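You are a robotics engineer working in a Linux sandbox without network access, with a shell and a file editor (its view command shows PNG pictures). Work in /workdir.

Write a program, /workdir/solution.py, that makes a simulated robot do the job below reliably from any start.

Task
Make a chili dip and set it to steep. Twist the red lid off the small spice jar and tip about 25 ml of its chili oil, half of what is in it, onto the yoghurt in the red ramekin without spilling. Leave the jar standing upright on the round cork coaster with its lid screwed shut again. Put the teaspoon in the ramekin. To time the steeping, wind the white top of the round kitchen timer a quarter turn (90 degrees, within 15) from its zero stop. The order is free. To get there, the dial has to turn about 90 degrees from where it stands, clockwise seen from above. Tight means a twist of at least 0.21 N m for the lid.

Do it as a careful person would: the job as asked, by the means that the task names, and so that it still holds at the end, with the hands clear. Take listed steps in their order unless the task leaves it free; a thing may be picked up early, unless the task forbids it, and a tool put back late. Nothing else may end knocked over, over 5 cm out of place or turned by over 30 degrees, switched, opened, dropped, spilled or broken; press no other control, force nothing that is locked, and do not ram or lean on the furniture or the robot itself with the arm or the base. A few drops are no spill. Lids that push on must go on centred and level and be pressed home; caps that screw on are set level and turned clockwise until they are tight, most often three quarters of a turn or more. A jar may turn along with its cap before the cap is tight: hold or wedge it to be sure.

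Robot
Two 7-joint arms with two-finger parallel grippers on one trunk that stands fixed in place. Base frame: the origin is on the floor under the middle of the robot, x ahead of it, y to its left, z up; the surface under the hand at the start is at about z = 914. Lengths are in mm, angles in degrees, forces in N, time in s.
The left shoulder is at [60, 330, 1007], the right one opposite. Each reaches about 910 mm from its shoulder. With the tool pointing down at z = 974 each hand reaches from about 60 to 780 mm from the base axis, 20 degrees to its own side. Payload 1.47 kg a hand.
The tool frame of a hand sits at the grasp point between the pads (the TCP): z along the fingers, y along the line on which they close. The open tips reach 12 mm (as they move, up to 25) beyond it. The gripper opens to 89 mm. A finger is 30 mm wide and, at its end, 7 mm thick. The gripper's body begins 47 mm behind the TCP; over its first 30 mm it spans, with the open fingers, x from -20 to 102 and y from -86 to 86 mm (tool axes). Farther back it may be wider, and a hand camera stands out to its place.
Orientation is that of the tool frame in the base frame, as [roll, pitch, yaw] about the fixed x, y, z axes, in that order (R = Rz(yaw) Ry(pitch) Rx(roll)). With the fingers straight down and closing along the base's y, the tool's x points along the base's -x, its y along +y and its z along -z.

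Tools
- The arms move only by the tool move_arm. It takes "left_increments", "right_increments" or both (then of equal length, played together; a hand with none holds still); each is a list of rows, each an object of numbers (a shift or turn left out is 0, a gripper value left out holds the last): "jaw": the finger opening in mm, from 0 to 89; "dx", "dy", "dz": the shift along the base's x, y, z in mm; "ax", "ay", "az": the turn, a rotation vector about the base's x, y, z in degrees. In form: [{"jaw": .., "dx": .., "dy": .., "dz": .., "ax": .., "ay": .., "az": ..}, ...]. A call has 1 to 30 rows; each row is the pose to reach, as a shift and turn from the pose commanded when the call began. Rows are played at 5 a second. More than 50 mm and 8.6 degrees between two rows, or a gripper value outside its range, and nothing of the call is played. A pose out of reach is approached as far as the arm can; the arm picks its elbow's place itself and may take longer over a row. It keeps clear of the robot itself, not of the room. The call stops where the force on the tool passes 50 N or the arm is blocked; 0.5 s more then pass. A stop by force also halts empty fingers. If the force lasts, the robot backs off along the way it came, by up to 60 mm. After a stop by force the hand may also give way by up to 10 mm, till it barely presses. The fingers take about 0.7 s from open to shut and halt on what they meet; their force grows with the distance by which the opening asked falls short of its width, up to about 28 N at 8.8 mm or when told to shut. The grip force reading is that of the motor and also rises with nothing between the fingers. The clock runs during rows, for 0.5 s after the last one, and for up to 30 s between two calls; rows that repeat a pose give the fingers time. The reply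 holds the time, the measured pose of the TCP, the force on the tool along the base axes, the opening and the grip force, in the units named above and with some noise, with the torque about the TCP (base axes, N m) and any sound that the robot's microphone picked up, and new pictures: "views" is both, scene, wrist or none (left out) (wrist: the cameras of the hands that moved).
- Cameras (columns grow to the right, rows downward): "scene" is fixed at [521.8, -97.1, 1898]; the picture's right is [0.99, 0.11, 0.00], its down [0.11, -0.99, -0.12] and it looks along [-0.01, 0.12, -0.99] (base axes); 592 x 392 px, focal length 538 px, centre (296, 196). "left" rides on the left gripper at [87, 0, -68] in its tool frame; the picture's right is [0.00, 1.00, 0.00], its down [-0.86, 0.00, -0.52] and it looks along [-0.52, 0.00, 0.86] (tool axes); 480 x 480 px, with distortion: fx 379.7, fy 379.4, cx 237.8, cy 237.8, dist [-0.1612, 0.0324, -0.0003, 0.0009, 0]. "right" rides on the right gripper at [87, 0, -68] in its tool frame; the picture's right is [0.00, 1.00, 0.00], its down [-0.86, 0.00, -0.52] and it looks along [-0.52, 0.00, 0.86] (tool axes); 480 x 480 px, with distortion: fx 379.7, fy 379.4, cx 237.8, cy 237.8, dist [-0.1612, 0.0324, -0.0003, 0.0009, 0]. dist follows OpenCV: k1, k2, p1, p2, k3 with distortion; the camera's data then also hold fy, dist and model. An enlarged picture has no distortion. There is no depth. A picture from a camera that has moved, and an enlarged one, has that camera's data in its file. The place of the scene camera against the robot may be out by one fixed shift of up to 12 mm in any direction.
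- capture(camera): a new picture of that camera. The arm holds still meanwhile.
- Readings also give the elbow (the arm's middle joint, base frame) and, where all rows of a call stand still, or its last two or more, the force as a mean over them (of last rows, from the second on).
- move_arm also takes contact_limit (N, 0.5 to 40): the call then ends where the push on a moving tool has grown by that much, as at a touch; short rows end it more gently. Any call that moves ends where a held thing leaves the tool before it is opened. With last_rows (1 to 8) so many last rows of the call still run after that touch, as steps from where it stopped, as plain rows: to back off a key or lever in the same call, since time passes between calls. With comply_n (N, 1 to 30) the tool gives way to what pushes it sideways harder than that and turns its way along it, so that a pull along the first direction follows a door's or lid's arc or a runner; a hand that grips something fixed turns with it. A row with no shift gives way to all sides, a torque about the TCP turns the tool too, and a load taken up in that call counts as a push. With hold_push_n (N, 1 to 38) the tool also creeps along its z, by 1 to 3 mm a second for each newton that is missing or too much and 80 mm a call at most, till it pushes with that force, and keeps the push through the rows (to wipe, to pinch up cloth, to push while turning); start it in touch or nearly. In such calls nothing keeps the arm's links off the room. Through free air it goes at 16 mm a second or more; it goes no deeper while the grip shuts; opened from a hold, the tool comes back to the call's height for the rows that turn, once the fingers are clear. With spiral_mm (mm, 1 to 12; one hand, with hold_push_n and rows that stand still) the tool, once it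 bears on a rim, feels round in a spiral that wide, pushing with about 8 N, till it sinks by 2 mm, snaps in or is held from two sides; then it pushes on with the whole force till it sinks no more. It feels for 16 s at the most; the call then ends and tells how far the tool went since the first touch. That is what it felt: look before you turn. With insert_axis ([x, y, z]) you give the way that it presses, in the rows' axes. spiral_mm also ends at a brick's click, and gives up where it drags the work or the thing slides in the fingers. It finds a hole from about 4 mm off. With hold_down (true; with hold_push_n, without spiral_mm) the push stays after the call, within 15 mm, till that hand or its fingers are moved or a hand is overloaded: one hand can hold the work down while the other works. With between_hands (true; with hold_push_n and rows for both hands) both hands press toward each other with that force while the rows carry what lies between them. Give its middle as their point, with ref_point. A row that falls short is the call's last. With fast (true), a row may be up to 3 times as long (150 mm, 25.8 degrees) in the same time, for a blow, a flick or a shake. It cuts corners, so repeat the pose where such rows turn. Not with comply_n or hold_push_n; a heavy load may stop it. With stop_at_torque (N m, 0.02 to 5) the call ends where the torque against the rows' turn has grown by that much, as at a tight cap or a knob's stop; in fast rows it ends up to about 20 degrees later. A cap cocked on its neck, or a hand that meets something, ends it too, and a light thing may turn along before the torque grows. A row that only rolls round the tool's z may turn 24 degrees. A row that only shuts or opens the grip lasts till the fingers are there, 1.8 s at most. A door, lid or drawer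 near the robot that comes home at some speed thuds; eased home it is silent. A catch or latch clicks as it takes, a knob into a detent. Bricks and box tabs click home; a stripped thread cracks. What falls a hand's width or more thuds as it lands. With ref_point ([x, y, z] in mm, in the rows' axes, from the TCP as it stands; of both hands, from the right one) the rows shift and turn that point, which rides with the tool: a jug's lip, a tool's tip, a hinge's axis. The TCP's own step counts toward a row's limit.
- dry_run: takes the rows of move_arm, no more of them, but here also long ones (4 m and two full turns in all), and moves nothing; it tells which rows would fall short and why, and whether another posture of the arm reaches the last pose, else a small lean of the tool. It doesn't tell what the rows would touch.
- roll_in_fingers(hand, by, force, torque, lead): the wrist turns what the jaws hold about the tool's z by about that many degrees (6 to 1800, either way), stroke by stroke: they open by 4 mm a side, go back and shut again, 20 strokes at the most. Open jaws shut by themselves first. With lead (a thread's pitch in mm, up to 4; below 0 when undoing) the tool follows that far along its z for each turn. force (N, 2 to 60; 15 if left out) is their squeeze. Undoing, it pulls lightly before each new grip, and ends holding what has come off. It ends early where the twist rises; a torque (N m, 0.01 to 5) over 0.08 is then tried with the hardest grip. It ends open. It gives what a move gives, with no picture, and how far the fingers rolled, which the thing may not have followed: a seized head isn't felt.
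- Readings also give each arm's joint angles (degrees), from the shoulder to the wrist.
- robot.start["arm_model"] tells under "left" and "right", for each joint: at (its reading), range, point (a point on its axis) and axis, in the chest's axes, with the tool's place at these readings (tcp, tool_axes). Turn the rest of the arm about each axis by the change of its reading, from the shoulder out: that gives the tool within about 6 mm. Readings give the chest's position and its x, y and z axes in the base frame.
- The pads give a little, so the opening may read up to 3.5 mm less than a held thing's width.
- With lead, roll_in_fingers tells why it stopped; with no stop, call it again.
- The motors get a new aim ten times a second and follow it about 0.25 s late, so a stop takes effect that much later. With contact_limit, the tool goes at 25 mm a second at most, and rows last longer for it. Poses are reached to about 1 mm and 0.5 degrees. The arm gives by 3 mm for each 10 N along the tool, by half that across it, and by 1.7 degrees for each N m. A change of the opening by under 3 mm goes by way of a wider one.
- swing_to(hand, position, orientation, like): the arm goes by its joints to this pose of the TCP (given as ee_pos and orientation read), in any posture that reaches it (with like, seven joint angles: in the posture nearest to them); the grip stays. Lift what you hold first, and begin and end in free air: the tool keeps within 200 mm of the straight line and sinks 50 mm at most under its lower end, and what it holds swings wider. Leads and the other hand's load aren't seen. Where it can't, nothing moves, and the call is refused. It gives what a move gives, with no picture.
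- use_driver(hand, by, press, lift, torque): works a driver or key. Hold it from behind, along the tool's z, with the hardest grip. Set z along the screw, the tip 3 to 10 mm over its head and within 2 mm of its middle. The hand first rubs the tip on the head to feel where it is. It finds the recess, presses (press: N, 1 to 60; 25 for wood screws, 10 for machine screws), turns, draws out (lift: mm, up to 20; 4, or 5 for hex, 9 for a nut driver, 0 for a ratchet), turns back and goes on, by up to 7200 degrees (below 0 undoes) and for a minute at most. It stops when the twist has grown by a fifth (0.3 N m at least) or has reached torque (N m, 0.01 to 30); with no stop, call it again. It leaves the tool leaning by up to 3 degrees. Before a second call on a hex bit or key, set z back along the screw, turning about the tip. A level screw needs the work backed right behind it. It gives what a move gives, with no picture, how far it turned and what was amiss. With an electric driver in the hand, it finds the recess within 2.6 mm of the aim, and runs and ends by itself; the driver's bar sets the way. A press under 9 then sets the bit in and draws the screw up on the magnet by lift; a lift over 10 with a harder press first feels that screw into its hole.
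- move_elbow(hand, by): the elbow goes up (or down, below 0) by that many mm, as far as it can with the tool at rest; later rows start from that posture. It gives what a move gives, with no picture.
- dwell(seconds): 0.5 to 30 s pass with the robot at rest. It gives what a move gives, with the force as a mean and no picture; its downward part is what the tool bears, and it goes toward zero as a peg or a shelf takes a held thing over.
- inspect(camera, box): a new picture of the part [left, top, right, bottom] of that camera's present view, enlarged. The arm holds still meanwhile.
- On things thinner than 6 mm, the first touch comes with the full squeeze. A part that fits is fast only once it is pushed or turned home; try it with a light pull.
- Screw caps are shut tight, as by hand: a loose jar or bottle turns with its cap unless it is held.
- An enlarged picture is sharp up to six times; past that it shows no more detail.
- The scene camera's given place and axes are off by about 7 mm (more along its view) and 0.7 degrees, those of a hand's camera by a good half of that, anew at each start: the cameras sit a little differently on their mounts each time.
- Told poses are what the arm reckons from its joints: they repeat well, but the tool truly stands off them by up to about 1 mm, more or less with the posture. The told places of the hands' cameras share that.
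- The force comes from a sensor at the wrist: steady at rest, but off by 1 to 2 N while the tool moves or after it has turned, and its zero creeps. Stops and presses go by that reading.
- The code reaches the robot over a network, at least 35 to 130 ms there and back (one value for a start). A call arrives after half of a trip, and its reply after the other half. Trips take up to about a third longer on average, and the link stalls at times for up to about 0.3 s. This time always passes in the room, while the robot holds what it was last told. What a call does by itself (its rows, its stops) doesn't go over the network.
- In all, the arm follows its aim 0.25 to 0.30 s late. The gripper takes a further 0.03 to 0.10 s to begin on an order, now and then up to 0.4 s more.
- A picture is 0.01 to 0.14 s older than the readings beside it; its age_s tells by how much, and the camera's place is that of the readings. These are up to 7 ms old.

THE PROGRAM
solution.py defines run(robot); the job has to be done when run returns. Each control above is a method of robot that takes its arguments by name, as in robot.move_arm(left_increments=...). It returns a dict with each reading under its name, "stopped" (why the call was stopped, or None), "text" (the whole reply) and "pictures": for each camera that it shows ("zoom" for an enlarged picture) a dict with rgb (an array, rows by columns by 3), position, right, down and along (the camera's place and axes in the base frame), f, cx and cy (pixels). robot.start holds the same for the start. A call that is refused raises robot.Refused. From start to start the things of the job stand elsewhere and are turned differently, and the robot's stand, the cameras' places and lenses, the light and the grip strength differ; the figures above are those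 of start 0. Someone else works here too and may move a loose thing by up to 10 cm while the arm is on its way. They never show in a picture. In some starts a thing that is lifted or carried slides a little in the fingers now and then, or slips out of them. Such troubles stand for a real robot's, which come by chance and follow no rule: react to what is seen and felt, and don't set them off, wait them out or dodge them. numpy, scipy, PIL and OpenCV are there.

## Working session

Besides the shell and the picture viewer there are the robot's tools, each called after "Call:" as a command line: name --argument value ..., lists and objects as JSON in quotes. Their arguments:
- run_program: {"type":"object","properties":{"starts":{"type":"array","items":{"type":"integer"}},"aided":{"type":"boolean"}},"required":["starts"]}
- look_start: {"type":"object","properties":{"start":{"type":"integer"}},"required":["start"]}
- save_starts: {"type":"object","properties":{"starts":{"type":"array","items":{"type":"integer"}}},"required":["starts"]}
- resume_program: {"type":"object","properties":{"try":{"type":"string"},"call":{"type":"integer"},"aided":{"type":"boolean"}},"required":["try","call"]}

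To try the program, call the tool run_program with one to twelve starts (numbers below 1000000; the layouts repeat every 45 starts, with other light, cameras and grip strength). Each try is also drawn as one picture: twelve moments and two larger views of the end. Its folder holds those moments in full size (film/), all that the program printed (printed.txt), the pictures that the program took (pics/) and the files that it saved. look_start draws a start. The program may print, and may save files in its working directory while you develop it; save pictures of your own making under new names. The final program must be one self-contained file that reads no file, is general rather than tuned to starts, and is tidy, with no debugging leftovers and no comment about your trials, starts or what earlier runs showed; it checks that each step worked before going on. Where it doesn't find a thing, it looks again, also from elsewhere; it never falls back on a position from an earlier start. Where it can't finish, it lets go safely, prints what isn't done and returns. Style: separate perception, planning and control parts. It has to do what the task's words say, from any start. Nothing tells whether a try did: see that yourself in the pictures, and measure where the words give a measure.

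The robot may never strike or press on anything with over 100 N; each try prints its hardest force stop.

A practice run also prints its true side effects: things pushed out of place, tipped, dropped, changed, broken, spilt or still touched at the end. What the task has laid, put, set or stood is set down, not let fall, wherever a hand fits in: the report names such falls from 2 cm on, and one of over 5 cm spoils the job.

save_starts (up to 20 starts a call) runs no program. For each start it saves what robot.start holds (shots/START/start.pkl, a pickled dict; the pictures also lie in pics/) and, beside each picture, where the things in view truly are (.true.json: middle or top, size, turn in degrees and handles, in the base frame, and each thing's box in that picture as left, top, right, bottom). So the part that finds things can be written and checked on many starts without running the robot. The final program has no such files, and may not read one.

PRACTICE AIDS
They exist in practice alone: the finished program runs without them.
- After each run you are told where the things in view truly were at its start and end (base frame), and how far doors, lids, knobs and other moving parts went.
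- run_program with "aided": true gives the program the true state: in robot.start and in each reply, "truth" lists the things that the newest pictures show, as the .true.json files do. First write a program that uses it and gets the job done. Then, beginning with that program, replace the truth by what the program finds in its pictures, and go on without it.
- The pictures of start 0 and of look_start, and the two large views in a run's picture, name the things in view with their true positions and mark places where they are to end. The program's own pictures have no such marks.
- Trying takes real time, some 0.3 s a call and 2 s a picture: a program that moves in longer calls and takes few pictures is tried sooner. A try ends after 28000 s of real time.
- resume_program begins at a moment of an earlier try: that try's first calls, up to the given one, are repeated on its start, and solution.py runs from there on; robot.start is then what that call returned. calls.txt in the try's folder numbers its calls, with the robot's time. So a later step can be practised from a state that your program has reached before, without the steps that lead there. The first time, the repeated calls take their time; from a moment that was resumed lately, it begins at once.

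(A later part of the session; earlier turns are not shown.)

Call:
run_program --starts '[20,43,1,3,5,6,7,10,11,12,13,14]' --aided true

```text
start 20: the program ran to its end; ended at 497 s after 338 calls; force stops 0; side effects: spice jar/cap is still touched; picture: runs/018_start20/film.png
truly, at the start (base frame, mm): spice jar middle [320.0, 165.0, 964.0], turned -51.0 degrees; ramekin middle [381.0, -36.0, 937.0], turned 146.0 degrees; coaster middle [786.0, 119.0, 917.0], turned 4.0 degrees; teaspoon middle [697.0, -152.0, 921.0], turned 86.0 degrees; dial middle [442.0, 297.0, 962.0], turned to 0.0 degrees (shut 0.0, open 355.0); lid middle [320.0, 165.0, 1008.0], turned -51.0 degrees; kitchen timer middle [442.0, 297.0, 931.0], turned -30.0 degrees; grass leaves middle [646.0, 358.0, 1092.0], turned to 1.4 degrees (shut -85.0, open 70.0); grass leaves middle [671.0, 431.0, 1154.0], turned to 0.8 degrees (shut -85.0, open 70.0); grass leaves middle [648.0, 439.0, 1108.0], turned to 0.8 degrees (shut -85.0, open 70.0); grass leaves middle [694.0, 327.0, 1073.0], turned to 0.3 degrees (shut -85.0, open 70.0); grass leaves middle [705.0, 400.0, 1160.0], turned to 0.0 degrees (shut -85.0, open 70.0); grass leaves middle [725.0, 370.0, 1157.0], turned to 0.0 degrees (shut -85.0, open 70.0)
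truly, at the end (base frame, mm): spice jar middle [795.0, 116.0, 1096.0], turned 60.0 degrees; ramekin middle [381.0, -36.0, 937.0], turned 146.0 degrees; coaster middle [786.0, 119.0, 917.0], turned 4.0 degrees; teaspoon middle [697.0, -152.0, 921.0], turned 86.0 degrees; dial middle [442.0, 297.0, 962.0], turned to 0.0 degrees (shut 0.0, open 355.0); lid middle [787.0, 118.0, 1140.0], turned 75.0 degrees; grass leaves middle [780.0, 333.0, 1124.0], turned to 0.2 degrees (shut -85.0, open 70.0); grass leaves middle [767.0, 327.0, 1084.0], turned to 0.1 degrees (shut -85.0, open 70.0); grass leaves middle [784.0, 339.0, 1118.0], turned to 0.0 degrees (shut -85.0, open 70.0); grass leaves middle [694.0, 327.0, 1073.0], turned to 0.3 degrees (shut -85.0, open 70.0); grass leaves middle [820.0, 362.0, 1082.0], turned to 0.1 degrees (shut -85.0, open 70.0); grass leaves middle [859.0, 367.0, 1087.0], turned to 0.1 degrees (shut -85.0, open 70.0); grass leaves middle [646.0, 358.0, 1092.0], turned to 1.4 degrees (shut -85.0, open 70.0); grass leaves middle [705.0, 400.0, 1160.0], turned to 0.0 degrees (shut -85.0, open 70.0); mobile phone middle [820.0, -56.0, 920.0], turned -11.0 degrees; artificial grass bunch middle [774.0, 406.0, 1141.0], turned 0.0 degrees
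truly, parts that move: dial turns from 0 (shut) to 355 (open) degrees: 0 at the start, 0 to 0 on the way, 0 at the end; grass leaves turns from -85 (shut) to 70 (open) degrees: 1.4 at the start, 0 to 1.4 on the way, 0 at the end; grass leaves turns from -85 (shut) to 70 (open) degrees: 0.8 at the start, 0.8 to 0.8 on the way, 0.8 at the end; grass leaves turns from -85 (shut) to 70 (open) degrees: 0.3 at the start, 0 to 0.3 on the way, 0.3 at the end; grass leaves turns from -85 (shut) to 70 (open) degrees: 0.2 at the start, 0.1 to 0.2 on the way, 0.1 at the end; grass leaves turns from -85 (shut) to 70 (open) degrees: 0 at the start, 0 to 0.1 on the way, 0.1 at the end; grass leaves turns from -85 (shut) to 70 (open) degrees: 0 at the start, 0 to 0 on the way, 0 at the end; top peninsula stack drawer slides from 0 (shut) to 380 (open) mm: 0 at the start, 0 to 0 on the way, 0 at the end
<run_path>.Trouble: the coaster could not be approached
sim time 496.4 calls 268 cpu 11

start 43: the program ran to its end; ended at 764 s after 427 calls; force stops 0; side effects: none; picture: runs/018_start43/film.png
truly, at the start (base frame, mm): spice jar middle [272.0, 175.0, 935.0], turned 94.0 degrees; ramekin middle [412.0, -25.0, 937.0], turned -164.0 degrees; coaster middle [693.0, 150.0, 917.0], turned -14.0 degrees; teaspoon middle [455.0, -191.0, 921.0], turned 54.0 degrees; dial middle [420.0, 318.0, 962.0], turned to 0.0 degrees (shut 0.0, open 355.0); lid middle [316.0, 178.0, 935.0], turned 94.0 degrees; kitchen timer middle [420.0, 318.0, 931.0], turned 61.0 degrees; grass leaves middle [596.0, 408.0, 1092.0], turned to 1.4 degrees (shut -85.0, open 70.0); grass leaves middle [621.0, 481.0, 1154.0], turned to 0.8 degrees (shut -85.0, open 70.0); grass leaves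 middle [598.0, 489.0, 1108.0], turned to 0.8 degrees (shut -85.0, open 70.0); succulent middle [600.0, -270.0, 966.0], turned 20.0 degrees; top peninsula stack drawer middle [440.0, 40.0, 771.0], slid to 0.0 (shut 0.0, open 380.0); grass leaves middle [655.0, 450.0, 1160.0], turned to 0.0 degrees (shut -85.0, open 70.0); grass leaves middle [644.0, 377.0, 1073.0], turned to 0.3 degrees (shut -85.0, open 70.0); grass leaves middle [675.0, 420.0, 1157.0], turned to 0.0 degrees (shut -85.0, open 70.0)
truly, at the end (base frame, mm): spice jar middle [691.0, 149.0, 970.0], turned 109.0 degrees; ramekin middle [412.0, -25.0, 937.0], turned -164.0 degrees; coaster middle [693.0, 150.0, 917.0], turned -14.0 degrees; teaspoon middle [455.0, -191.0, 921.0], turned 54.0 degrees; dial middle [420.0, 318.0, 962.0], turned to 0.0 degrees (shut 0.0, open 355.0); succulent middle [600.0, -270.0, 966.0], turned 20.0 degrees; measuring jug middle [600.0, -480.0, 986.0], turned 100.0 degrees; mobile phone middle [770.0, -6.0, 920.0], turned -11.0 degrees; near peninsula drawer middle [440.0, -525.0, 771.0], slid to 0.0 (shut 0.0, open 380.0)
truly, parts that move: dial turns from 0 (shut) to 355 (open) degrees: 0 at the start, 0 to 0 on the way, 0 at the end; grass leaves turns from -85 (shut) to 70 (open) degrees: 1.4 at the start, 0 to 1.4 on the way, 0 at the end; grass leaves turns from -85 (shut) to 70 (open) degrees: 0.8 at the start, 0.8 to 0.8 on the way, 0.8 at the end; top peninsula stack drawer slides from 0 (shut) to 380 (open) mm: 0 at the start, 0 to 0 on the way, 0 at the end; grass leaves turns from -85 (shut) to 70 (open) degrees: 0.3 at the start, 0 to 0.3 on the way, 0 at the end; grass leaves turns from -85 (shut) to 70 (open) degrees: 0.2 at the start, 0.1 to 0.2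 on the way, 0.2 at the end; grass leaves turns from -85 (shut) to 70 (open) degrees: 0 at the start, 0 to 0.1 on the way, 0 at the end; grass leaves turns from -85 (shut) to 70 (open) degrees: 0 at the start, 0 to 0 on the way, 0 at the end
<run_path>.Trouble: the teaspoon could not be approached
sim time 764.2 calls 396 cpu 24

start 1: the program ran to its end; ended at 393 s after 242 calls; force stops 0; side effects: none; picture: runs/018_start1/film.png
truly, at the start (base frame, mm): spice jar middle [366.0, -103.0, 964.0], turned -118.0 degrees; ramekin middle [332.0, 4.0, 937.0], turned -137.0 degrees; coaster middle [660.0, 153.0, 917.0], turned 13.0 degrees; teaspoon middle [419.0, -269.0, 921.0], turned -1.0 degrees; dial middle [532.0, 0.0, 962.0], turned to 0.0 degrees (shut 0.0, open 355.0); lid middle [366.0, -103.0, 1008.0], turned -118.0 degrees; kitchen timer middle [532.0, 0.0, 931.0], turned -69.0 degrees; grass leaves middle [596.0, 358.0, 1092.0], turned to 1.4 degrees (shut -85.0, open 70.0); grass leaves middle [644.0, 327.0, 1073.0], turned to 0.3 degrees (shut -85.0, open 70.0); succulent middle [600.0, -320.0, 966.0], turned 20.0 degrees; grass leaves middle [675.0, 370.0, 1157.0], turned to 0.0 degrees (shut -85.0, open 70.0); grass leaves middle [655.0, 400.0, 1160.0], turned to 0.0 degrees (shut -85.0, open 70.0); grass leaves middle [621.0, 431.0, 1154.0], turned to 0.8 degrees (shut -85.0, open 70.0); grass leaves middle [598.0, 439.0, 1108.0], turned to 0.8 degrees (shut -85.0, open 70.0); grass leaves middle [717.0, 327.0, 1084.0], turned to 0.1 degrees (shut -85.0, open 70.0); grass leaves middle [730.0, 333.0, 1124.0], turned to 0.2 degrees (shut -85.0, open 70.0)
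truly, at the end (base frame, mm): spice jar middle [660.0, 153.0, 970.0], turned -85.0 degrees; coaster middle [660.0, 153.0, 917.0], turned 13.0 degrees; dial middle [533.0, -1.0, 962.0], turned to 93.5 degrees (shut 0.0, open 355.0); grass leaves middle [598.0, 439.0, 1108.0], turned to 0.8 degrees (shut -85.0, open 70.0); grass leaves middle [596.0, 358.0, 1092.0], turned to 1.4 degrees (shut -85.0, open 70.0); grass leaves middle [621.0, 431.0, 1154.0], turned to 0.8 degrees (shut -85.0, open 70.0); grass leaves middle [655.0, 400.0, 1160.0], turned to 0.0 degrees (shut -85.0, open 70.0); grass leaves middle [675.0, 370.0, 1157.0], turned to 0.0 degrees (shut -85.0, open 70.0); grass leaves middle [644.0, 327.0, 1073.0], turned to 0.3 degrees (shut -85.0, open 70.0); measuring jug middle [600.0, -530.0, 986.0], turned 100.0 degrees
truly, parts that move: dial turns from 0 (shut) to 355 (open) degrees: 0 at the start, 0 to 94.9 on the way, 93.5 at the end; grass leaves turns from -85 (shut) to 70 (open) degrees: 1.4 at the start, 0 to 1.4 on the way, 0 at the end; grass leaves turns from -85 (shut) to 70 (open) degrees: 0.3 at the start, 0 to 0.3 on the way, 0.3 at the end; grass leaves turns from -85 (shut) to 70 (open) degrees: 0.8 at the start, 0.8 to 0.8 on the way, 0.8 at the end; grass leaves turns from -85 (shut) to 70 (open) degrees: 0.1 at the start, 0.1 to 0.2 on the way, 0.2 at the end; grass leaves turns from -85 (shut) to 70 (open) degrees: 0 at the start, 0 to 0.1 on the way, 0 at the end; grass leaves turns from -85 (shut) to 70 (open) degrees: 0.1 at the start, 0.1 to 0.1 on the way, 0.1 at the end; grass leaves turns from -85 (shut) to 70 (open) degrees: 0 at the start, 0 to 0 on the way, 0 at the end
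sim time 393.4 calls 208 cpu 11

start 3: the program ran to its end; ended at 483 s after 342 calls; force stops 0; side effects: spice jar/cap is still touched; picture: runs/018_start3/film.png
truly, at the start (base frame, mm): spice jar middle [368.0, 165.0, 964.0], turned -6.0 degrees; ramekin middle [325.0, 58.0, 937.0], turned 10.0 degrees; coaster middle [691.0, 110.0, 917.0], turned -107.0 degrees; teaspoon middle [366.0, -201.0, 921.0], turned 88.0 degrees; dial middle [518.0, 309.0, 962.0], turned to 0.0 degrees (shut 0.0, open 355.0); lid middle [368.0, 165.0, 1008.0], turned -6.0 degrees; grass leaves middle [596.0, 358.0, 1092.0], turned to 1.4 degrees (shut -85.0, open 70.0); kitchen timer middle [518.0, 309.0, 931.0], turned 51.0 degrees; grass leaves middle [598.0, 439.0, 1108.0], turned to 0.8 degrees (shut -85.0, open 70.0); grass leaves middle [621.0, 431.0, 1154.0], turned to 0.8 degrees (shut -85.0, open 70.0); grass leaves middle [644.0, 327.0, 1073.0], turned to 0.3 degrees (shut -85.0, open 70.0); grass leaves middle [655.0, 400.0, 1160.0], turned to 0.0 degrees (shut -85.0, open 70.0); grass leaves middle [675.0, 370.0, 1157.0], turned to 0.0 degrees (shut -85.0, open 70.0); succulent middle [600.0, -320.0, 966.0], turned 20.0 degrees; top peninsula stack drawer middle [440.0, -10.0, 771.0], slid to 0.0 (shut 0.0, open 380.0); grass leaves middle [674.0, 464.0, 1125.0], turned to 0.0 degrees (shut -85.0, open 70.0)
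truly, at the end (base frame, mm): spice jar middle [701.0, 107.0, 1095.0], turned 76.0 degrees; ramekin middle [325.0, 58.0, 937.0], turned 10.0 degrees; coaster middle [691.0, 110.0, 917.0], turned -107.0 degrees; teaspoon middle [366.0, -201.0, 921.0], turned 88.0 degrees; dial middle [518.0, 309.0, 962.0], turned to 0.0 degrees (shut 0.0, open 355.0); lid middle [693.0, 109.0, 1139.0], turned 91.0 degrees; grass leaves middle [730.0, 333.0, 1124.0], turned to 0.2 degrees (shut -85.0, open 70.0); grass leaves middle [717.0, 327.0, 1084.0], turned to 0.1 degrees (shut -85.0, open 70.0); grass leaves middle [644.0, 327.0, 1073.0], turned to 0.3 degrees (shut -85.0, open 70.0); grass leaves middle [734.0, 339.0, 1118.0], turned to 0.0 degrees (shut -85.0, open 70.0); grass leaves middle [675.0, 370.0, 1157.0], turned to 0.0 degrees (shut -85.0, open 70.0); grass leaves middle [596.0, 358.0, 1092.0], turned to 1.4 degrees (shut -85.0, open 70.0); grass leaves middle [770.0, 362.0, 1082.0], turned to 0.1 degrees (shut -85.0, open 70.0); grass leaves middle [655.0, 400.0, 1160.0], turned to 0.0 degrees (shut -85.0, open 70.0); grass leaves middle [809.0, 367.0, 1087.0], turned to 0.1 degrees (shut -85.0, open 70.0); grass leaves middle [790.0, 388.0, 1125.0], turned to 0.0 degrees (shut -85.0, open 70.0)
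truly, parts that move: dial turns from 0 (shut) to 355 (open) degrees: 0 at the start, 0 to 0 on the way, 0 at the end; grass leaves turns from -85 (shut) to 70 (open) degrees: 1.4 at the start, 0 to 1.4 on the way, 0 at the end; grass leaves turns from -85 (shut) to 70 (open) degrees: 0.8 at the start, 0.8 to 0.8 on the way, 0.8 at the end; grass leaves turns from -85 (shut) to 70 (open) degrees: 0.3 at the start, 0 to 0.3 on the way, 0 at the end; top peninsula stack drawer slides from 0 (shut) to 380 (open) mm: 0 at the start, 0 to 0 on the way, 0 at the end; grass leaves turns from -85 (shut) to 70 (open) degrees: 0 at the start, 0 to 0 on the way, 0 at the end; grass leaves turns from -85 (shut) to 70 (open) degrees: 0.1 at the start, 0.1 to 0.2 on the way, 0.1 at the end; grass leaves turns from -85 (shut) to 70 (open) degrees: 0 at the start, 0 to 0.1 on the way, 0.1 at the end
<run_path>.Trouble: the coaster could not be approached
sim time 483.4 calls 273 cpu 11

start 5: the program ran to its end; ended at 407 s after 243 calls; force stops 0; side effects: none; picture: runs/018_start5/film.png
truly, at the start (base frame, mm): spice jar middle [376.0, 249.0, 964.0], turned 89.0 degrees; ramekin middle [628.0, 3.0, 937.0], turned -90.0 degrees; coaster middle [650.0, 199.0, 917.0], turned 172.0 degrees; teaspoon middle [406.0, -160.0, 921.0], turned 40.0 degrees; dial middle [526.0, -43.0, 962.0], turned to 0.0 degrees (shut 0.0, open 355.0); lid middle [376.0, 249.0, 1008.0], turned 89.0 degrees; grass leaves middle [596.0, 358.0, 1092.0], turned to 1.4 degrees (shut -85.0, open 70.0); grass leaves middle [644.0, 327.0, 1073.0], turned to 0.3 degrees (shut -85.0, open 70.0); grass leaves middle [598.0, 439.0, 1108.0], turned to 0.8 degrees (shut -85.0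, open 70.0); grass leaves middle [621.0, 431.0, 1154.0], turned to 0.8 degrees (shut -85.0, open 70.0); succulent middle [600.0, -320.0, 966.0], turned 20.0 degrees; grass leaves middle [655.0, 400.0, 1160.0], turned to 0.0 degrees (shut -85.0, open 70.0); grass leaves middle [675.0, 370.0, 1157.0], turned to 0.0 degrees (shut -85.0, open 70.0); measuring jug middle [600.0, -530.0, 986.0], turned 100.0 degrees; grass leaves middle [717.0, 327.0, 1084.0], turned to 0.1 degrees (shut -85.0, open 70.0); kitchen timer middle [526.0, -43.0, 931.0], turned -90.0 degrees
truly, at the end (base frame, mm): spice jar middle [650.0, 198.0, 970.0], turned 91.0 degrees; ramekin middle [628.0, 3.0, 937.0], turned -90.0 degrees; coaster middle [650.0, 199.0, 917.0], turned 172.0 degrees; teaspoon middle [623.0, -28.0, 956.0], turned 104.0 degrees; dial middle [528.0, -42.0, 962.0], turned to 92.9 degrees (shut 0.0, open 355.0); grass leaves middle [598.0, 439.0, 1108.0], turned to 0.8 degrees (shut -85.0, open 70.0); grass leaves middle [596.0, 358.0, 1092.0], turned to 1.4 degrees (shut -85.0, open 70.0); grass leaves middle [621.0, 431.0, 1154.0], turned to 0.8 degrees (shut -85.0, open 70.0); grass leaves middle [655.0, 400.0, 1160.0], turned to 0.0 degrees (shut -85.0, open 70.0); grass leaves middle [675.0, 370.0, 1157.0], turned to 0.0 degrees (shut -85.0, open 70.0); grass leaves middle [644.0, 327.0, 1073.0], turned to 0.3 degrees (shut -85.0, open 70.0); measuring jug middle [600.0, -530.0, 986.0], turned 100.0 degrees
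truly, parts that move: dial turns from 0 (shut) to 355 (open) degrees: 0 at the start, 0 to 94.9 on the way, 92.9 at the end; grass leaves turns from -85 (shut) to 70 (open) degrees: 1.4 at the start, 0 to 1.4 on the way, 0 at the end; grass leaves turns from -85 (shut) to 70 (open) degrees: 0.3 at the start, 0 to 0.3 on the way, 0.3 at the end; grass leaves turns from -85 (shut) to 70 (open) degrees: 0.8 at the start, 0.8 to 0.8 on the way, 0.8 at the end; grass leaves turns from -85 (shut) to 70 (open) degrees: 0.1 at the start, 0.1 to 0.2 on the way, 0.1 at the end; grass leaves turns from -85 (shut) to 70 (open) degrees: 0 at the start, 0 to 0.1 on the way, 0.1 at the end; grass leaves turns from -85 (shut) to 70 (open) degrees: 0 at the start, 0 to 0 on the way, 0 at the end; grass leaves turns from -85 (shut) to 70 (open) degrees: 0.1 at the start, 0.1 to 0.1 on the way, 0.1 at the end
sim time 406.9 calls 209 cpu 11

start 6: the program ran to its end; ended at 380 s after 242 calls; force stops 0; side effects: none; picture: runs/018_start6/film.png
truly, at the start (base frame, mm): spice jar middle [571.0, 193.0, 964.0], turned 109.0 degrees; ramekin middle [437.0, -209.0, 937.0], turned 139.0 degrees; coaster middle [456.0, -24.0, 917.0], turned 179.0 degrees; teaspoon middle [607.0, -74.0, 921.0], turned -167.0 degrees; dial middle [401.0, 255.0, 962.0], turned to 0.0 degrees (shut 0.0, open 355.0); lid middle [571.0, 193.0, 1008.0], turned 109.0 degrees; kitchen timer middle [401.0, 255.0, 931.0], turned 29.0 degrees; grass leaves middle [596.0, 358.0, 1092.0], turned to 1.4 degrees (shut -85.0, open 70.0); grass leaves middle [644.0, 327.0, 1073.0], turned to 0.3 degrees (shut -85.0, open 70.0); grass leaves middle [621.0, 431.0, 1154.0], turned to 0.8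 degrees (shut -85.0, open 70.0); grass leaves middle [598.0, 439.0, 1108.0], turned to 0.8 degrees (shut -85.0, open 70.0); succulent middle [600.0, -320.0, 966.0], turned 20.0 degrees; grass leaves middle [730.0, 333.0, 1124.0], turned to 0.2 degrees (shut -85.0, open 70.0); grass leaves middle [717.0, 327.0, 1084.0], turned to 0.1 degrees (shut -85.0, open 70.0); grass leaves middle [734.0, 339.0, 1118.0], turned to 0.0 degrees (shut -85.0, open 70.0)
truly, at the end (base frame, mm): spice jar middle [456.0, -23.0, 970.0], turned 82.0 degrees; ramekin middle [437.0, -209.0, 937.0], turned 139.0 degrees; coaster middle [456.0, -24.0, 917.0], turned 179.0 degrees; teaspoon middle [251.0, 226.0, 916.0], turned 14.0 degrees; dial middle [401.0, 255.0, 962.0], turned to 0.0 degrees (shut 0.0, open 355.0); lid middle [456.0, -23.0, 1014.0], turned 105.0 degrees; grass leaves middle [598.0, 439.0, 1108.0], turned to 0.8 degrees (shut -85.0, open 70.0); grass leaves middle [596.0, 358.0, 1092.0], turned to 1.4 degrees (shut -85.0, open 70.0); grass leaves middle [621.0, 431.0, 1154.0], turned to 0.8 degrees (shut -85.0, open 70.0); succulent middle [600.0, -320.0, 966.0], turned 20.0 degrees; kitchen timer middle [401.0, 255.0, 931.0], turned 29.0 degrees; grass leaves middle [644.0, 327.0, 1073.0], turned to 0.3 degrees (shut -85.0, open 70.0); grass leaves middle [674.0, 464.0, 1125.0], turned to 0.0 degrees (shut -85.0, open 70.0); grass leaves middle [668.0, 490.0, 1105.0], turned to 0.0 degrees (shut -85.0, open 70.0); mobile phone middle [770.0, -56.0, 920.0], turned -11.0 degrees
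truly, parts that move: dial turns from 0 (shut) to 355 (open) degrees: 0 at the start, 0 to 0 on the way, 0 at the end; grass leaves turns from -85 (shut) to 70 (open) degrees: 1.4 at the start, 0 to 1.4 on the way, 1.4 at the end; grass leaves turns from -85 (shut) to 70 (open) degrees: 0.3 at the start, 0 to 0.3 on the way, 0.3 at the end; grass leaves turns from -85 (shut) to 70 (open) degrees: 0.8 at the start, 0.8 to 0.8 on the way, 0.8 at the end; grass leaves turns from -85 (shut) to 70 (open) degrees: 0.2 at the start, 0.1 to 0.2 on the way, 0.1 at the end; grass leaves turns from -85 (shut) to 70 (open) degrees: 0 at the start, 0 to 0 on the way, 0 at the end; grass leaves turns from -85 (shut) to 70 (open) degrees: 0.1 at the start, 0.1 to 0.1 on the way, 0.1 at the end; grass leaves turns from -85 (shut) to 70 (open) degrees: 0 at the start, 0 to 0 on the way, 0 at the end
<run_path>.Trouble: the right hand was stopped: stopped in row 10 (left hand): the held thing left the tool; the commanded pose is now the measured on
sim time 379.7 calls 198 cpu 9

start 7: the program ran to its end; ended at 454 s after 294 calls; force stops 0; side effects: none; picture: runs/018_start7/film.png
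truly, at the start (base frame, mm): spice jar middle [411.0, 230.0, 964.0], turned -31.0 degrees; ramekin middle [421.0, 97.0, 937.0], turned -40.0 degrees; coaster middle [677.0, 219.0, 917.0], turned -170.0 degrees; teaspoon middle [655.0, -112.0, 921.0], turned 171.0 degrees; dial middle [620.0, 32.0, 962.0], turned to 0.0 degrees (shut 0.0, open 355.0); lid middle [411.0, 230.0, 1008.0], turned -31.0 degrees; kitchen timer middle [620.0, 32.0, 931.0], turned -152.0 degrees; grass leaves middle [646.0, 408.0, 1092.0], turned to 1.4 degrees (shut -85.0, open 70.0); grass leaves middle [648.0, 489.0, 1108.0], turned to 0.8 degrees (shut -85.0, open 70.0); grass leaves middle [694.0, 377.0, 1073.0], turned to 0.3 degrees (shut -85.0, open 70.0); top peninsula stack drawer middle [490.0, 40.0, 771.0], slid to 0.0 (shut 0.0, open 380.0)
truly, at the end (base frame, mm): spice jar middle [677.0, 218.0, 970.0], turned -21.0 degrees; ramekin middle [421.0, 97.0, 937.0], turned -40.0 degrees; coaster middle [677.0, 219.0, 917.0], turned -170.0 degrees; teaspoon middle [439.0, 115.0, 954.0], turned -134.0 degrees; dial middle [619.0, 31.0, 962.0], turned to 90.8 degrees (shut 0.0, open 355.0); grass leaves middle [646.0, 408.0, 1092.0], turned to 1.4 degrees (shut -85.0, open 70.0); grass leaves middle [648.0, 489.0, 1108.0], turned to 0.8 degrees (shut -85.0, open 70.0)
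truly, parts that move: dial turns from 0 (shut) to 355 (open) degrees: 0 at the start, 0 to 94.5 on the way, 90.8 at the end; grass leaves turns from -85 (shut) to 70 (open) degrees: 1.4 at the start, 0 to 1.4 on the way, 1.4 at the end; grass leaves turns from -85 (shut) to 70 (open) degrees: 0.8 at the start, 0.8 to 0.8 on the way, 0.8 at the end; grass leaves turns from -85 (shut) to 70 (open) degrees: 0.3 at the start, 0 to 0.3 on the way, 0.3 at the end; top peninsula stack drawer slides from 0 (shut) to 380 (open) mm: 0 at the start, 0 to 0 on the way, 0 at the end; grass leaves turns from -85 (shut) to 70 (open) degrees: 0.2 at the start, 0.1 to 0.2 on the way, 0.2 at the end; grass leaves turns from -85 (shut) to 70 (open) degrees: 0 at the start, 0 to 0.1 on the way, 0.1 at the end; grass leaves turns from -85 (shut) to 70 (open) degrees: 0.1 at the start, 0 to 0.1 on the way, 0.1 at the end
sim time 454.4 calls 260 cpu 12

start 10: the program ran to its end; ended at 100 s after 52 calls; force stops 0; side effects: none; picture: runs/018_start10/film.png
truly, at the start (base frame, mm): spice jar middle [433.0, 19.0, 964.0], turned -47.0 degrees; ramekin middle [457.0, -161.0, 937.0], turned -122.0 degrees; coaster middle [485.0, 235.0, 917.0], turned 142.0 degrees; teaspoon middle [625.0, -142.0, 921.0], turned -9.0 degrees; dial middle [347.0, 92.0, 962.0], turned to 0.0 degrees (shut 0.0, open 355.0); lid middle [433.0, 19.0, 1008.0], turned -47.0 degrees; kitchen timer middle [347.0, 92.0, 931.0], turned 146.0 degrees; grass leaves middle [596.0, 358.0, 1092.0], turned to 1.4 degrees (shut -85.0, open 70.0); grass leaves middle [644.0, 327.0, 1073.0], turned to 0.3 degrees (shut -85.0, open 70.0); grass leaves middle [621.0, 431.0, 1154.0], turned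 to 0.8 degrees (shut -85.0, open 70.0); grass leaves middle [675.0, 370.0, 1157.0], turned to 0.0 degrees (shut -85.0, open 70.0); grass leaves middle [598.0, 439.0, 1108.0], turned to 0.8 degrees (shut -85.0, open 70.0); grass leaves middle [655.0, 400.0, 1160.0], turned to 0.0 degrees (shut -85.0, open 70.0); succulent middle [600.0, -320.0, 966.0], turned 20.0 degrees; grass leaves middle [717.0, 327.0, 1084.0], turned to 0.1 degrees (shut -85.0, open 70.0); grass leaves middle [730.0, 333.0, 1124.0], turned to 0.2 degrees (shut -85.0, open 70.0)
truly, at the end (base frame, mm): spice jar middle [410.0, 34.0, 964.0], turned -45.0 degrees; ramekin middle [457.0, -161.0, 937.0], turned -122.0 degrees; coaster middle [485.0, 235.0, 917.0], turned 142.0 degrees; teaspoon middle [625.0, -142.0, 921.0], turned -9.0 degrees; dial middle [347.0, 92.0, 962.0], turned to 0.0 degrees (shut 0.0, open 355.0); lid middle [410.0, 34.0, 1008.0], turned -45.0 degrees; kitchen timer middle [347.0, 92.0, 931.0], turned 146.0 degrees; top peninsula stack drawer middle [440.0, -10.0, 771.0], slid to 0.0 (shut 0.0, open 380.0); grass leaves middle [644.0, 327.0, 1073.0], turned to 0.3 degrees (shut -85.0, open 70.0); grass leaves middle [596.0, 358.0, 1092.0], turned to 1.4 degrees (shut -85.0, open 70.0); mobile phone middle [770.0, -56.0, 920.0], turned -11.0 degrees; grass leaves middle [717.0, 327.0, 1084.0], turned to 0.1 degrees (shut -85.0, open 70.0); succulent middle [600.0, -320.0, 966.0], turned 20.0 degrees; grass leaves middle [675.0, 370.0, 1157.0], turned to 0.0 degrees (shut -85.0, open 70.0); grass leaves middle [730.0, 333.0, 1124.0], turned to 0.2 degrees (shut -85.0, open 70.0); grass leaves middle [734.0, 339.0, 1118.0], turned to 0.0 degrees (shut -85.0, open 70.0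)
truly, parts that move: dial turns from 0 (shut) to 355 (open) degrees: 0 at the start, 0 to 0 on the way, 0 at the end; grass leaves turns from -85 (shut) to 70 (open) degrees: 1.4 at the start, 0 to 1.4 on the way, 1.4 at the end; grass leaves turns from -85 (shut) to 70 (open) degrees: 0.3 at the start, 0 to 0.3 on the way, 0 at the end; grass leaves turns from -85 (shut) to 70 (open) degrees: 0.8 at the start, 0.8 to 0.8 on the way, 0.8 at the end; grass leaves turns from -85 (shut) to 70 (open) degrees: 0.1 at the start, 0.1 to 0.2 on the way, 0.2 at the end; grass leaves turns from -85 (shut) to 70 (open) degrees: 0 at the start, 0 to 0 on the way, 0 at the end; grass leaves turns from -85 (shut) to 70 (open) degrees: 0 at the start, 0 to 0 on the way, 0 at the end; grass leaves turns from -85 (shut) to 70 (open) degrees: 0.1 at the start, 0.1 to 0.1 on the way, 0.1 at the end
<run_path>.Slipped: the jar slipped out of the left hand
sim time 99.4 calls 51 cpu 6

start 11: the program ran to its end; ended at 361 s after 232 calls; force stops 0; side effects: none; picture: runs/018_start11/film.png
truly, at the start (base frame, mm): spice jar middle [465.0, -163.0, 964.0], turned 141.0 degrees; ramekin middle [405.0, -1.0, 937.0], turned 125.0 degrees; coaster middle [651.0, 8.0, 917.0], turned 58.0 degrees; teaspoon middle [595.0, -195.0, 921.0], turned 178.0 degrees; dial middle [504.0, 358.0, 962.0], turned to 0.0 degrees (shut 0.0, open 355.0); lid middle [465.0, -163.0, 1008.0], turned 141.0 degrees; grass leaves middle [646.0, 358.0, 1092.0], turned to 1.4 degrees (shut -85.0, open 70.0); kitchen timer middle [504.0, 358.0, 931.0], turned -97.0 degrees; grass leaves middle [694.0, 327.0, 1073.0], turned to 0.3 degrees (shut -85.0, open 70.0); succulent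 middle [650.0, -320.0, 966.0], turned 20.0 degrees; grass leaves middle [671.0, 431.0, 1154.0], turned to 0.8 degrees (shut -85.0, open 70.0); grass leaves middle [648.0, 439.0, 1108.0], turned to 0.8 degrees (shut -85.0, open 70.0)
truly, at the end (base frame, mm): spice jar middle [651.0, 9.0, 970.0], turned 178.0 degrees; ramekin middle [405.0, -1.0, 937.0], turned 125.0 degrees; coaster middle [651.0, 8.0, 917.0], turned 58.0 degrees; teaspoon middle [595.0, -195.0, 921.0], turned 178.0 degrees; dial middle [504.0, 358.0, 962.0], turned to 0.0 degrees (shut 0.0, open 355.0); succulent middle [650.0, -320.0, 966.0], turned 20.0 degrees; lid middle [651.0, 9.0, 1014.0], turned -162.0 degrees; mobile phone middle [820.0, -56.0, 920.0], turned -11.0 degrees; sponge middle [890.0, -310.0, 930.0]; top peninsula stack drawer middle [490.0, -10.0, 771.0], slid to 0.0 (shut 0.0, open 380.0); cactus middle [820.0, -470.0, 994.0], turned 50.0 degrees; measuring jug middle [650.0, -530.0, 986.0], turned 100.0 degrees; kitchen timer middle [504.0, 358.0, 931.0], turned -97.0 degrees; grass leaves middle [648.0, 439.0, 1108.0], turned to 0.8 degrees (shut -85.0, open 70.0); grass leaves middle [646.0, 358.0, 1092.0], turned to 1.4 degrees (shut -85.0, open 70.0); grass leaves middle [671.0, 431.0, 1154.0], turned to 0.8 degrees (shut -85.0, open 70.0)
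truly, parts that move: dial turns from 0 (shut) to 355 (open) degrees: 0 at the start, 0 to 0 on the way, 0 at the end; grass leaves turns from -85 (shut) to 70 (open) degrees: 1.4 at the start, 0 to 1.4 on the way, 1.4 at the end; grass leaves turns from -85 (shut) to 70 (open) degrees: 0.3 at the start, 0 to 0.3 on the way, 0.3 at the end; grass leaves turns from -85 (shut) to 70 (open) degrees: 0.8 at the start, 0.8 to 0.8 on the way, 0.8 at the end; grass leaves turns from -85 (shut) to 70 (open) degrees: 0.1 at the start, 0.1 to 0.2 on the way, 0.2 at the end; grass leaves turns from -85 (shut) to 70 (open) degrees: 0 at the start, 0 to 0 on the way, 0 at the end; grass leaves turns from -85 (shut) to 70 (open) degrees: 0 at the start, 0 to 0 on the way, 0 at the end; top peninsula stack drawer slides from 0 (shut) to 380 (open) mm: 0 at the start, 0 to 0 on the way, 0 at the end
<run_path>.Trouble: the teaspoon could not be approached
sim time 360.9 calls 200 cpu 11

start 12: the program ran to its end; ended at 352 s after 217 calls; force stops 0; side effects: none; picture: runs/018_start12/film.png
truly, at the start (base frame, mm): spice jar middle [288.0, 64.0, 964.0], turned 165.0 degrees; ramekin middle [396.0, -308.0, 937.0], turned 175.0 degrees; coaster middle [621.0, 190.0, 917.0], turned 7.0 degrees; teaspoon middle [586.0, 76.0, 921.0], turned 15.0 degrees; dial middle [347.0, 159.0, 962.0], turned to 0.0 degrees (shut 0.0, open 355.0); lid middle [288.0, 64.0, 1008.0], turned 165.0 degrees; kitchen timer middle [347.0, 159.0, 931.0], turned -162.0 degrees; grass leaves middle [596.0, 358.0, 1092.0], turned to 1.4 degrees (shut -85.0, open 70.0); grass leaves middle [644.0, 327.0, 1073.0], turned to 0.3 degrees (shut -85.0, open 70.0); grass leaves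 middle [675.0, 370.0, 1157.0], turned to 0.0 degrees (shut -85.0, open 70.0); grass leaves middle [621.0, 431.0, 1154.0], turned to 0.8 degrees (shut -85.0, open 70.0); grass leaves middle [655.0, 400.0, 1160.0], turned to 0.0 degrees (shut -85.0, open 70.0); grass leaves middle [598.0, 439.0, 1108.0], turned to 0.8 degrees (shut -85.0, open 70.0); grass leaves middle [717.0, 327.0, 1084.0], turned to 0.1 degrees (shut -85.0, open 70.0)
truly, at the end (base frame, mm): spice jar middle [621.0, 192.0, 970.0], turned -160.0 degrees; ramekin middle [396.0, -308.0, 937.0], turned 175.0 degrees; coaster middle [621.0, 190.0, 917.0], turned 7.0 degrees; teaspoon middle [411.0, -16.0, 933.0], turned -113.0 degrees; dial middle [347.0, 159.0, 962.0], turned to 0.0 degrees (shut 0.0, open 355.0); succulent middle [600.0, -320.0, 966.0], turned 20.0 degrees; measuring jug middle [600.0, -530.0, 986.0], turned 100.0 degrees; kitchen timer middle [347.0, 159.0, 931.0], turned -162.0 degrees
truly, parts that move: dial turns from 0 (shut) to 355 (open) degrees: 0 at the start, 0 to 0 on the way, 0 at the end; grass leaves turns from -85 (shut) to 70 (open) degrees: 1.4 at the start, 0 to 1.4 on the way, 1.4 at the end; grass leaves turns from -85 (shut) to 70 (open) degrees: 0.3 at the start, 0 to 0.3 on the way, 0 at the end; grass leaves turns from -85 (shut) to 70 (open) degrees: 0.8 at the start, 0.8 to 0.8 on the way, 0.8 at the end; grass leaves turns from -85 (shut) to 70 (open) degrees: 0.1 at the start, 0.1 to 0.2 on the way, 0.2 at the end; grass leaves turns from -85 (shut) to 70 (open) degrees: 0.1 at the start, 0.1 to 0.1 on the way, 0.1 at the end; grass leaves turns from -85 (shut) to 70 (open) degrees: 0 at the start, 0 to 0.1 on the way, 0 at the end; grass leaves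 turns from -85 (shut) to 70 (open) degrees: 0 at the start, 0 to 0 on the way, 0 at the end
<run_path>.Slipped: the teaspoon slipped out of the left hand
sim time 351.7 calls 185 cpu 10

start 13: the program ran to its end; ended at 383 s after 242 calls; force stops 0; side effects: none; picture: runs/018_start13/film.png
truly, at the start (base frame, mm): spice jar middle [307.0, -37.0, 964.0], turned -97.0 degrees; ramekin middle [431.0, 72.0, 937.0], turned -76.0 degrees; coaster middle [566.0, -4.0, 917.0], turned 24.0 degrees; teaspoon middle [716.0, -286.0, 921.0], turned 80.0 degrees; dial middle [304.0, 93.0, 962.0], turned to 0.0 degrees (shut 0.0, open 355.0); lid middle [307.0, -37.0, 1008.0], turned -97.0 degrees; kitchen timer middle [304.0, 93.0, 931.0], turned 30.0 degrees; succulent middle [600.0, -320.0, 966.0], turned 20.0 degrees; grass leaves middle [596.0, 358.0, 1092.0], turned to 1.4 degrees (shut -85.0, open 70.0); grass leaves middle [644.0, 327.0, 1073.0], turned to 0.3 degrees (shut -85.0, open 70.0)
truly, at the end (base frame, mm): spice jar middle [566.0, -4.0, 970.0], turned -74.0 degrees; ramekin middle [431.0, 72.0, 937.0], turned -76.0 degrees; coaster middle [566.0, -4.0, 917.0], turned 24.0 degrees; teaspoon middle [422.0, 101.0, 955.0], turned -75.0 degrees; dial middle [296.0, 94.0, 962.0], turned to 93.3 degrees (shut 0.0, open 355.0); grass leaves middle [596.0, 358.0, 1092.0], turned to 1.4 degrees (shut -85.0, open 70.0); grass leaves middle [644.0, 327.0, 1073.0], turned to 0.3 degrees (shut -85.0, open 70.0); kitchen timer middle [296.0, 94.0, 931.0], turned 29.0 degrees; measuring jug middle [600.0, -530.0, 986.0], turned 100.0 degrees
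truly, parts that move: dial turns from 0 (shut) to 355 (open) degrees: 0 at the start, 0 to 95.5 on the way, 93.3 at the end; grass leaves turns from -85 (shut) to 70 (open) degrees: 1.4 at the start, 0 to 1.4 on the way, 1.4 at the end; grass leaves turns from -85 (shut) to 70 (open) degrees: 0.3 at the start, 0 to 0.3 on the way, 0.3 at the end; grass leaves turns from -85 (shut) to 70 (open) degrees: 0.1 at the start, 0.1 to 0.2 on the way, 0.1 at the end; grass leaves turns from -85 (shut) to 70 (open) degrees: 0.1 at the start, 0 to 0.1 on the way, 0 at the end; grass leaves turns from -85 (shut) to 70 (open) degrees: 0.8 at the start, 0.8 to 0.8 on the way, 0.8 at the end; grass leaves turns from -85 (shut) to 70 (open) degrees: 0.1 at the start, 0 to 0.1 on the way, 0 at the end; grass leaves turns from -85 (shut) to 70 (open) degrees: 0 at the start, 0 to 0 on the way, 0 at the end
sim time 383.1 calls 207 cpu 10

start 14: the program ran to its end; ended at 101 s after 52 calls; force stops 0; side effects: none; picture: runs/018_start14/film.png
truly, at the start (base frame, mm): spice jar middle [466.0, -163.0, 964.0], turned 29.0 degrees; ramekin middle [295.0, -166.0, 937.0], turned -100.0 degrees; coaster middle [574.0, 89.0, 917.0], turned -174.0 degrees; teaspoon middle [593.0, -251.0, 921.0], turned 165.0 degrees; dial middle [435.0, 168.0, 962.0], turned to 0.0 degrees (shut 0.0, open 355.0); kitchen timer middle [435.0, 168.0, 931.0], turned -33.0 degrees; lid middle [466.0, -163.0, 1008.0], turned 29.0 degrees; grass leaves middle [596.0, 308.0, 1092.0], turned to 1.4 degrees (shut -85.0, open 70.0); grass leaves middle [644.0, 277.0, 1073.0], turned to 0.3 degrees (shut -85.0, open 70.0); grass leaves middle [675.0, 320.0, 1157.0], turned to 0.0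 degrees (shut -85.0, open 70.0); grass leaves middle [655.0, 350.0, 1160.0], turned to 0.0 degrees (shut -85.0, open 70.0); grass leaves middle [598.0, 389.0, 1108.0], turned to 0.8 degrees (shut -85.0, open 70.0); grass leaves middle [621.0, 381.0, 1154.0], turned to 0.8 degrees (shut -85.0, open 70.0); grass leaves middle [717.0, 277.0, 1084.0], turned to 0.1 degrees (shut -85.0, open 70.0); grass leaves middle [730.0, 283.0, 1124.0], turned to 0.2 degrees (shut -85.0, open 70.0); grass leaves middle [734.0, 289.0, 1118.0], turned to 0.0 degrees (shut -85.0, open 70.0)
truly, at the end (base frame, mm): spice jar middle [468.0, -162.0, 964.0], turned 33.0 degrees; ramekin middle [295.0, -166.0, 937.0], turned -100.0 degrees; coaster middle [574.0, 89.0, 917.0], turned -174.0 degrees; teaspoon middle [593.0, -251.0, 921.0], turned 165.0 degrees; lid middle [468.0, -162.0, 1008.0], turned 33.0 degrees; succulent middle [600.0, -370.0, 966.0], turned 20.0 degrees; mobile phone middle [770.0, -106.0, 920.0], turned -11.0 degrees
truly, parts that move: dial turns from 0 (shut) to 355 (open) degrees: 0 at the start, 0 to 0 on the way, 0 at the end; grass leaves turns from -85 (shut) to 70 (open) degrees: 1.4 at the start, 0 to 1.4 on the way, 0 at the end; grass leaves turns from -85 (shut) to 70 (open) degrees: 0.3 at the start, 0 to 0.3 on the way, 0.3 at the end; grass leaves turns from -85 (shut) to 70 (open) degrees: 0.8 at the start, 0.8 to 0.8 on the way, 0.8 at the end; grass leaves turns from -85 (shut) to 70 (open) degrees: 0.1 at the start, 0.1 to 0.2 on the way, 0.2 at the end; grass leaves turns from -85 (shut) to 70 (open) degrees: 0 at the start, 0 to 0 on the way, 0 at the end; grass leaves turns from -85 (shut) to 70 (open) degrees: 0 at the start, 0 to 0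 on the way, 0 at the end; grass leaves turns from -85 (shut) to 70 (open) degrees: 0.1 at the start, 0.1 to 0.1 on the way, 0.1 at the end
<run_path>.Slipped: the jar slipped out of the left hand
sim time 100.6 calls 51 cpu 7
```

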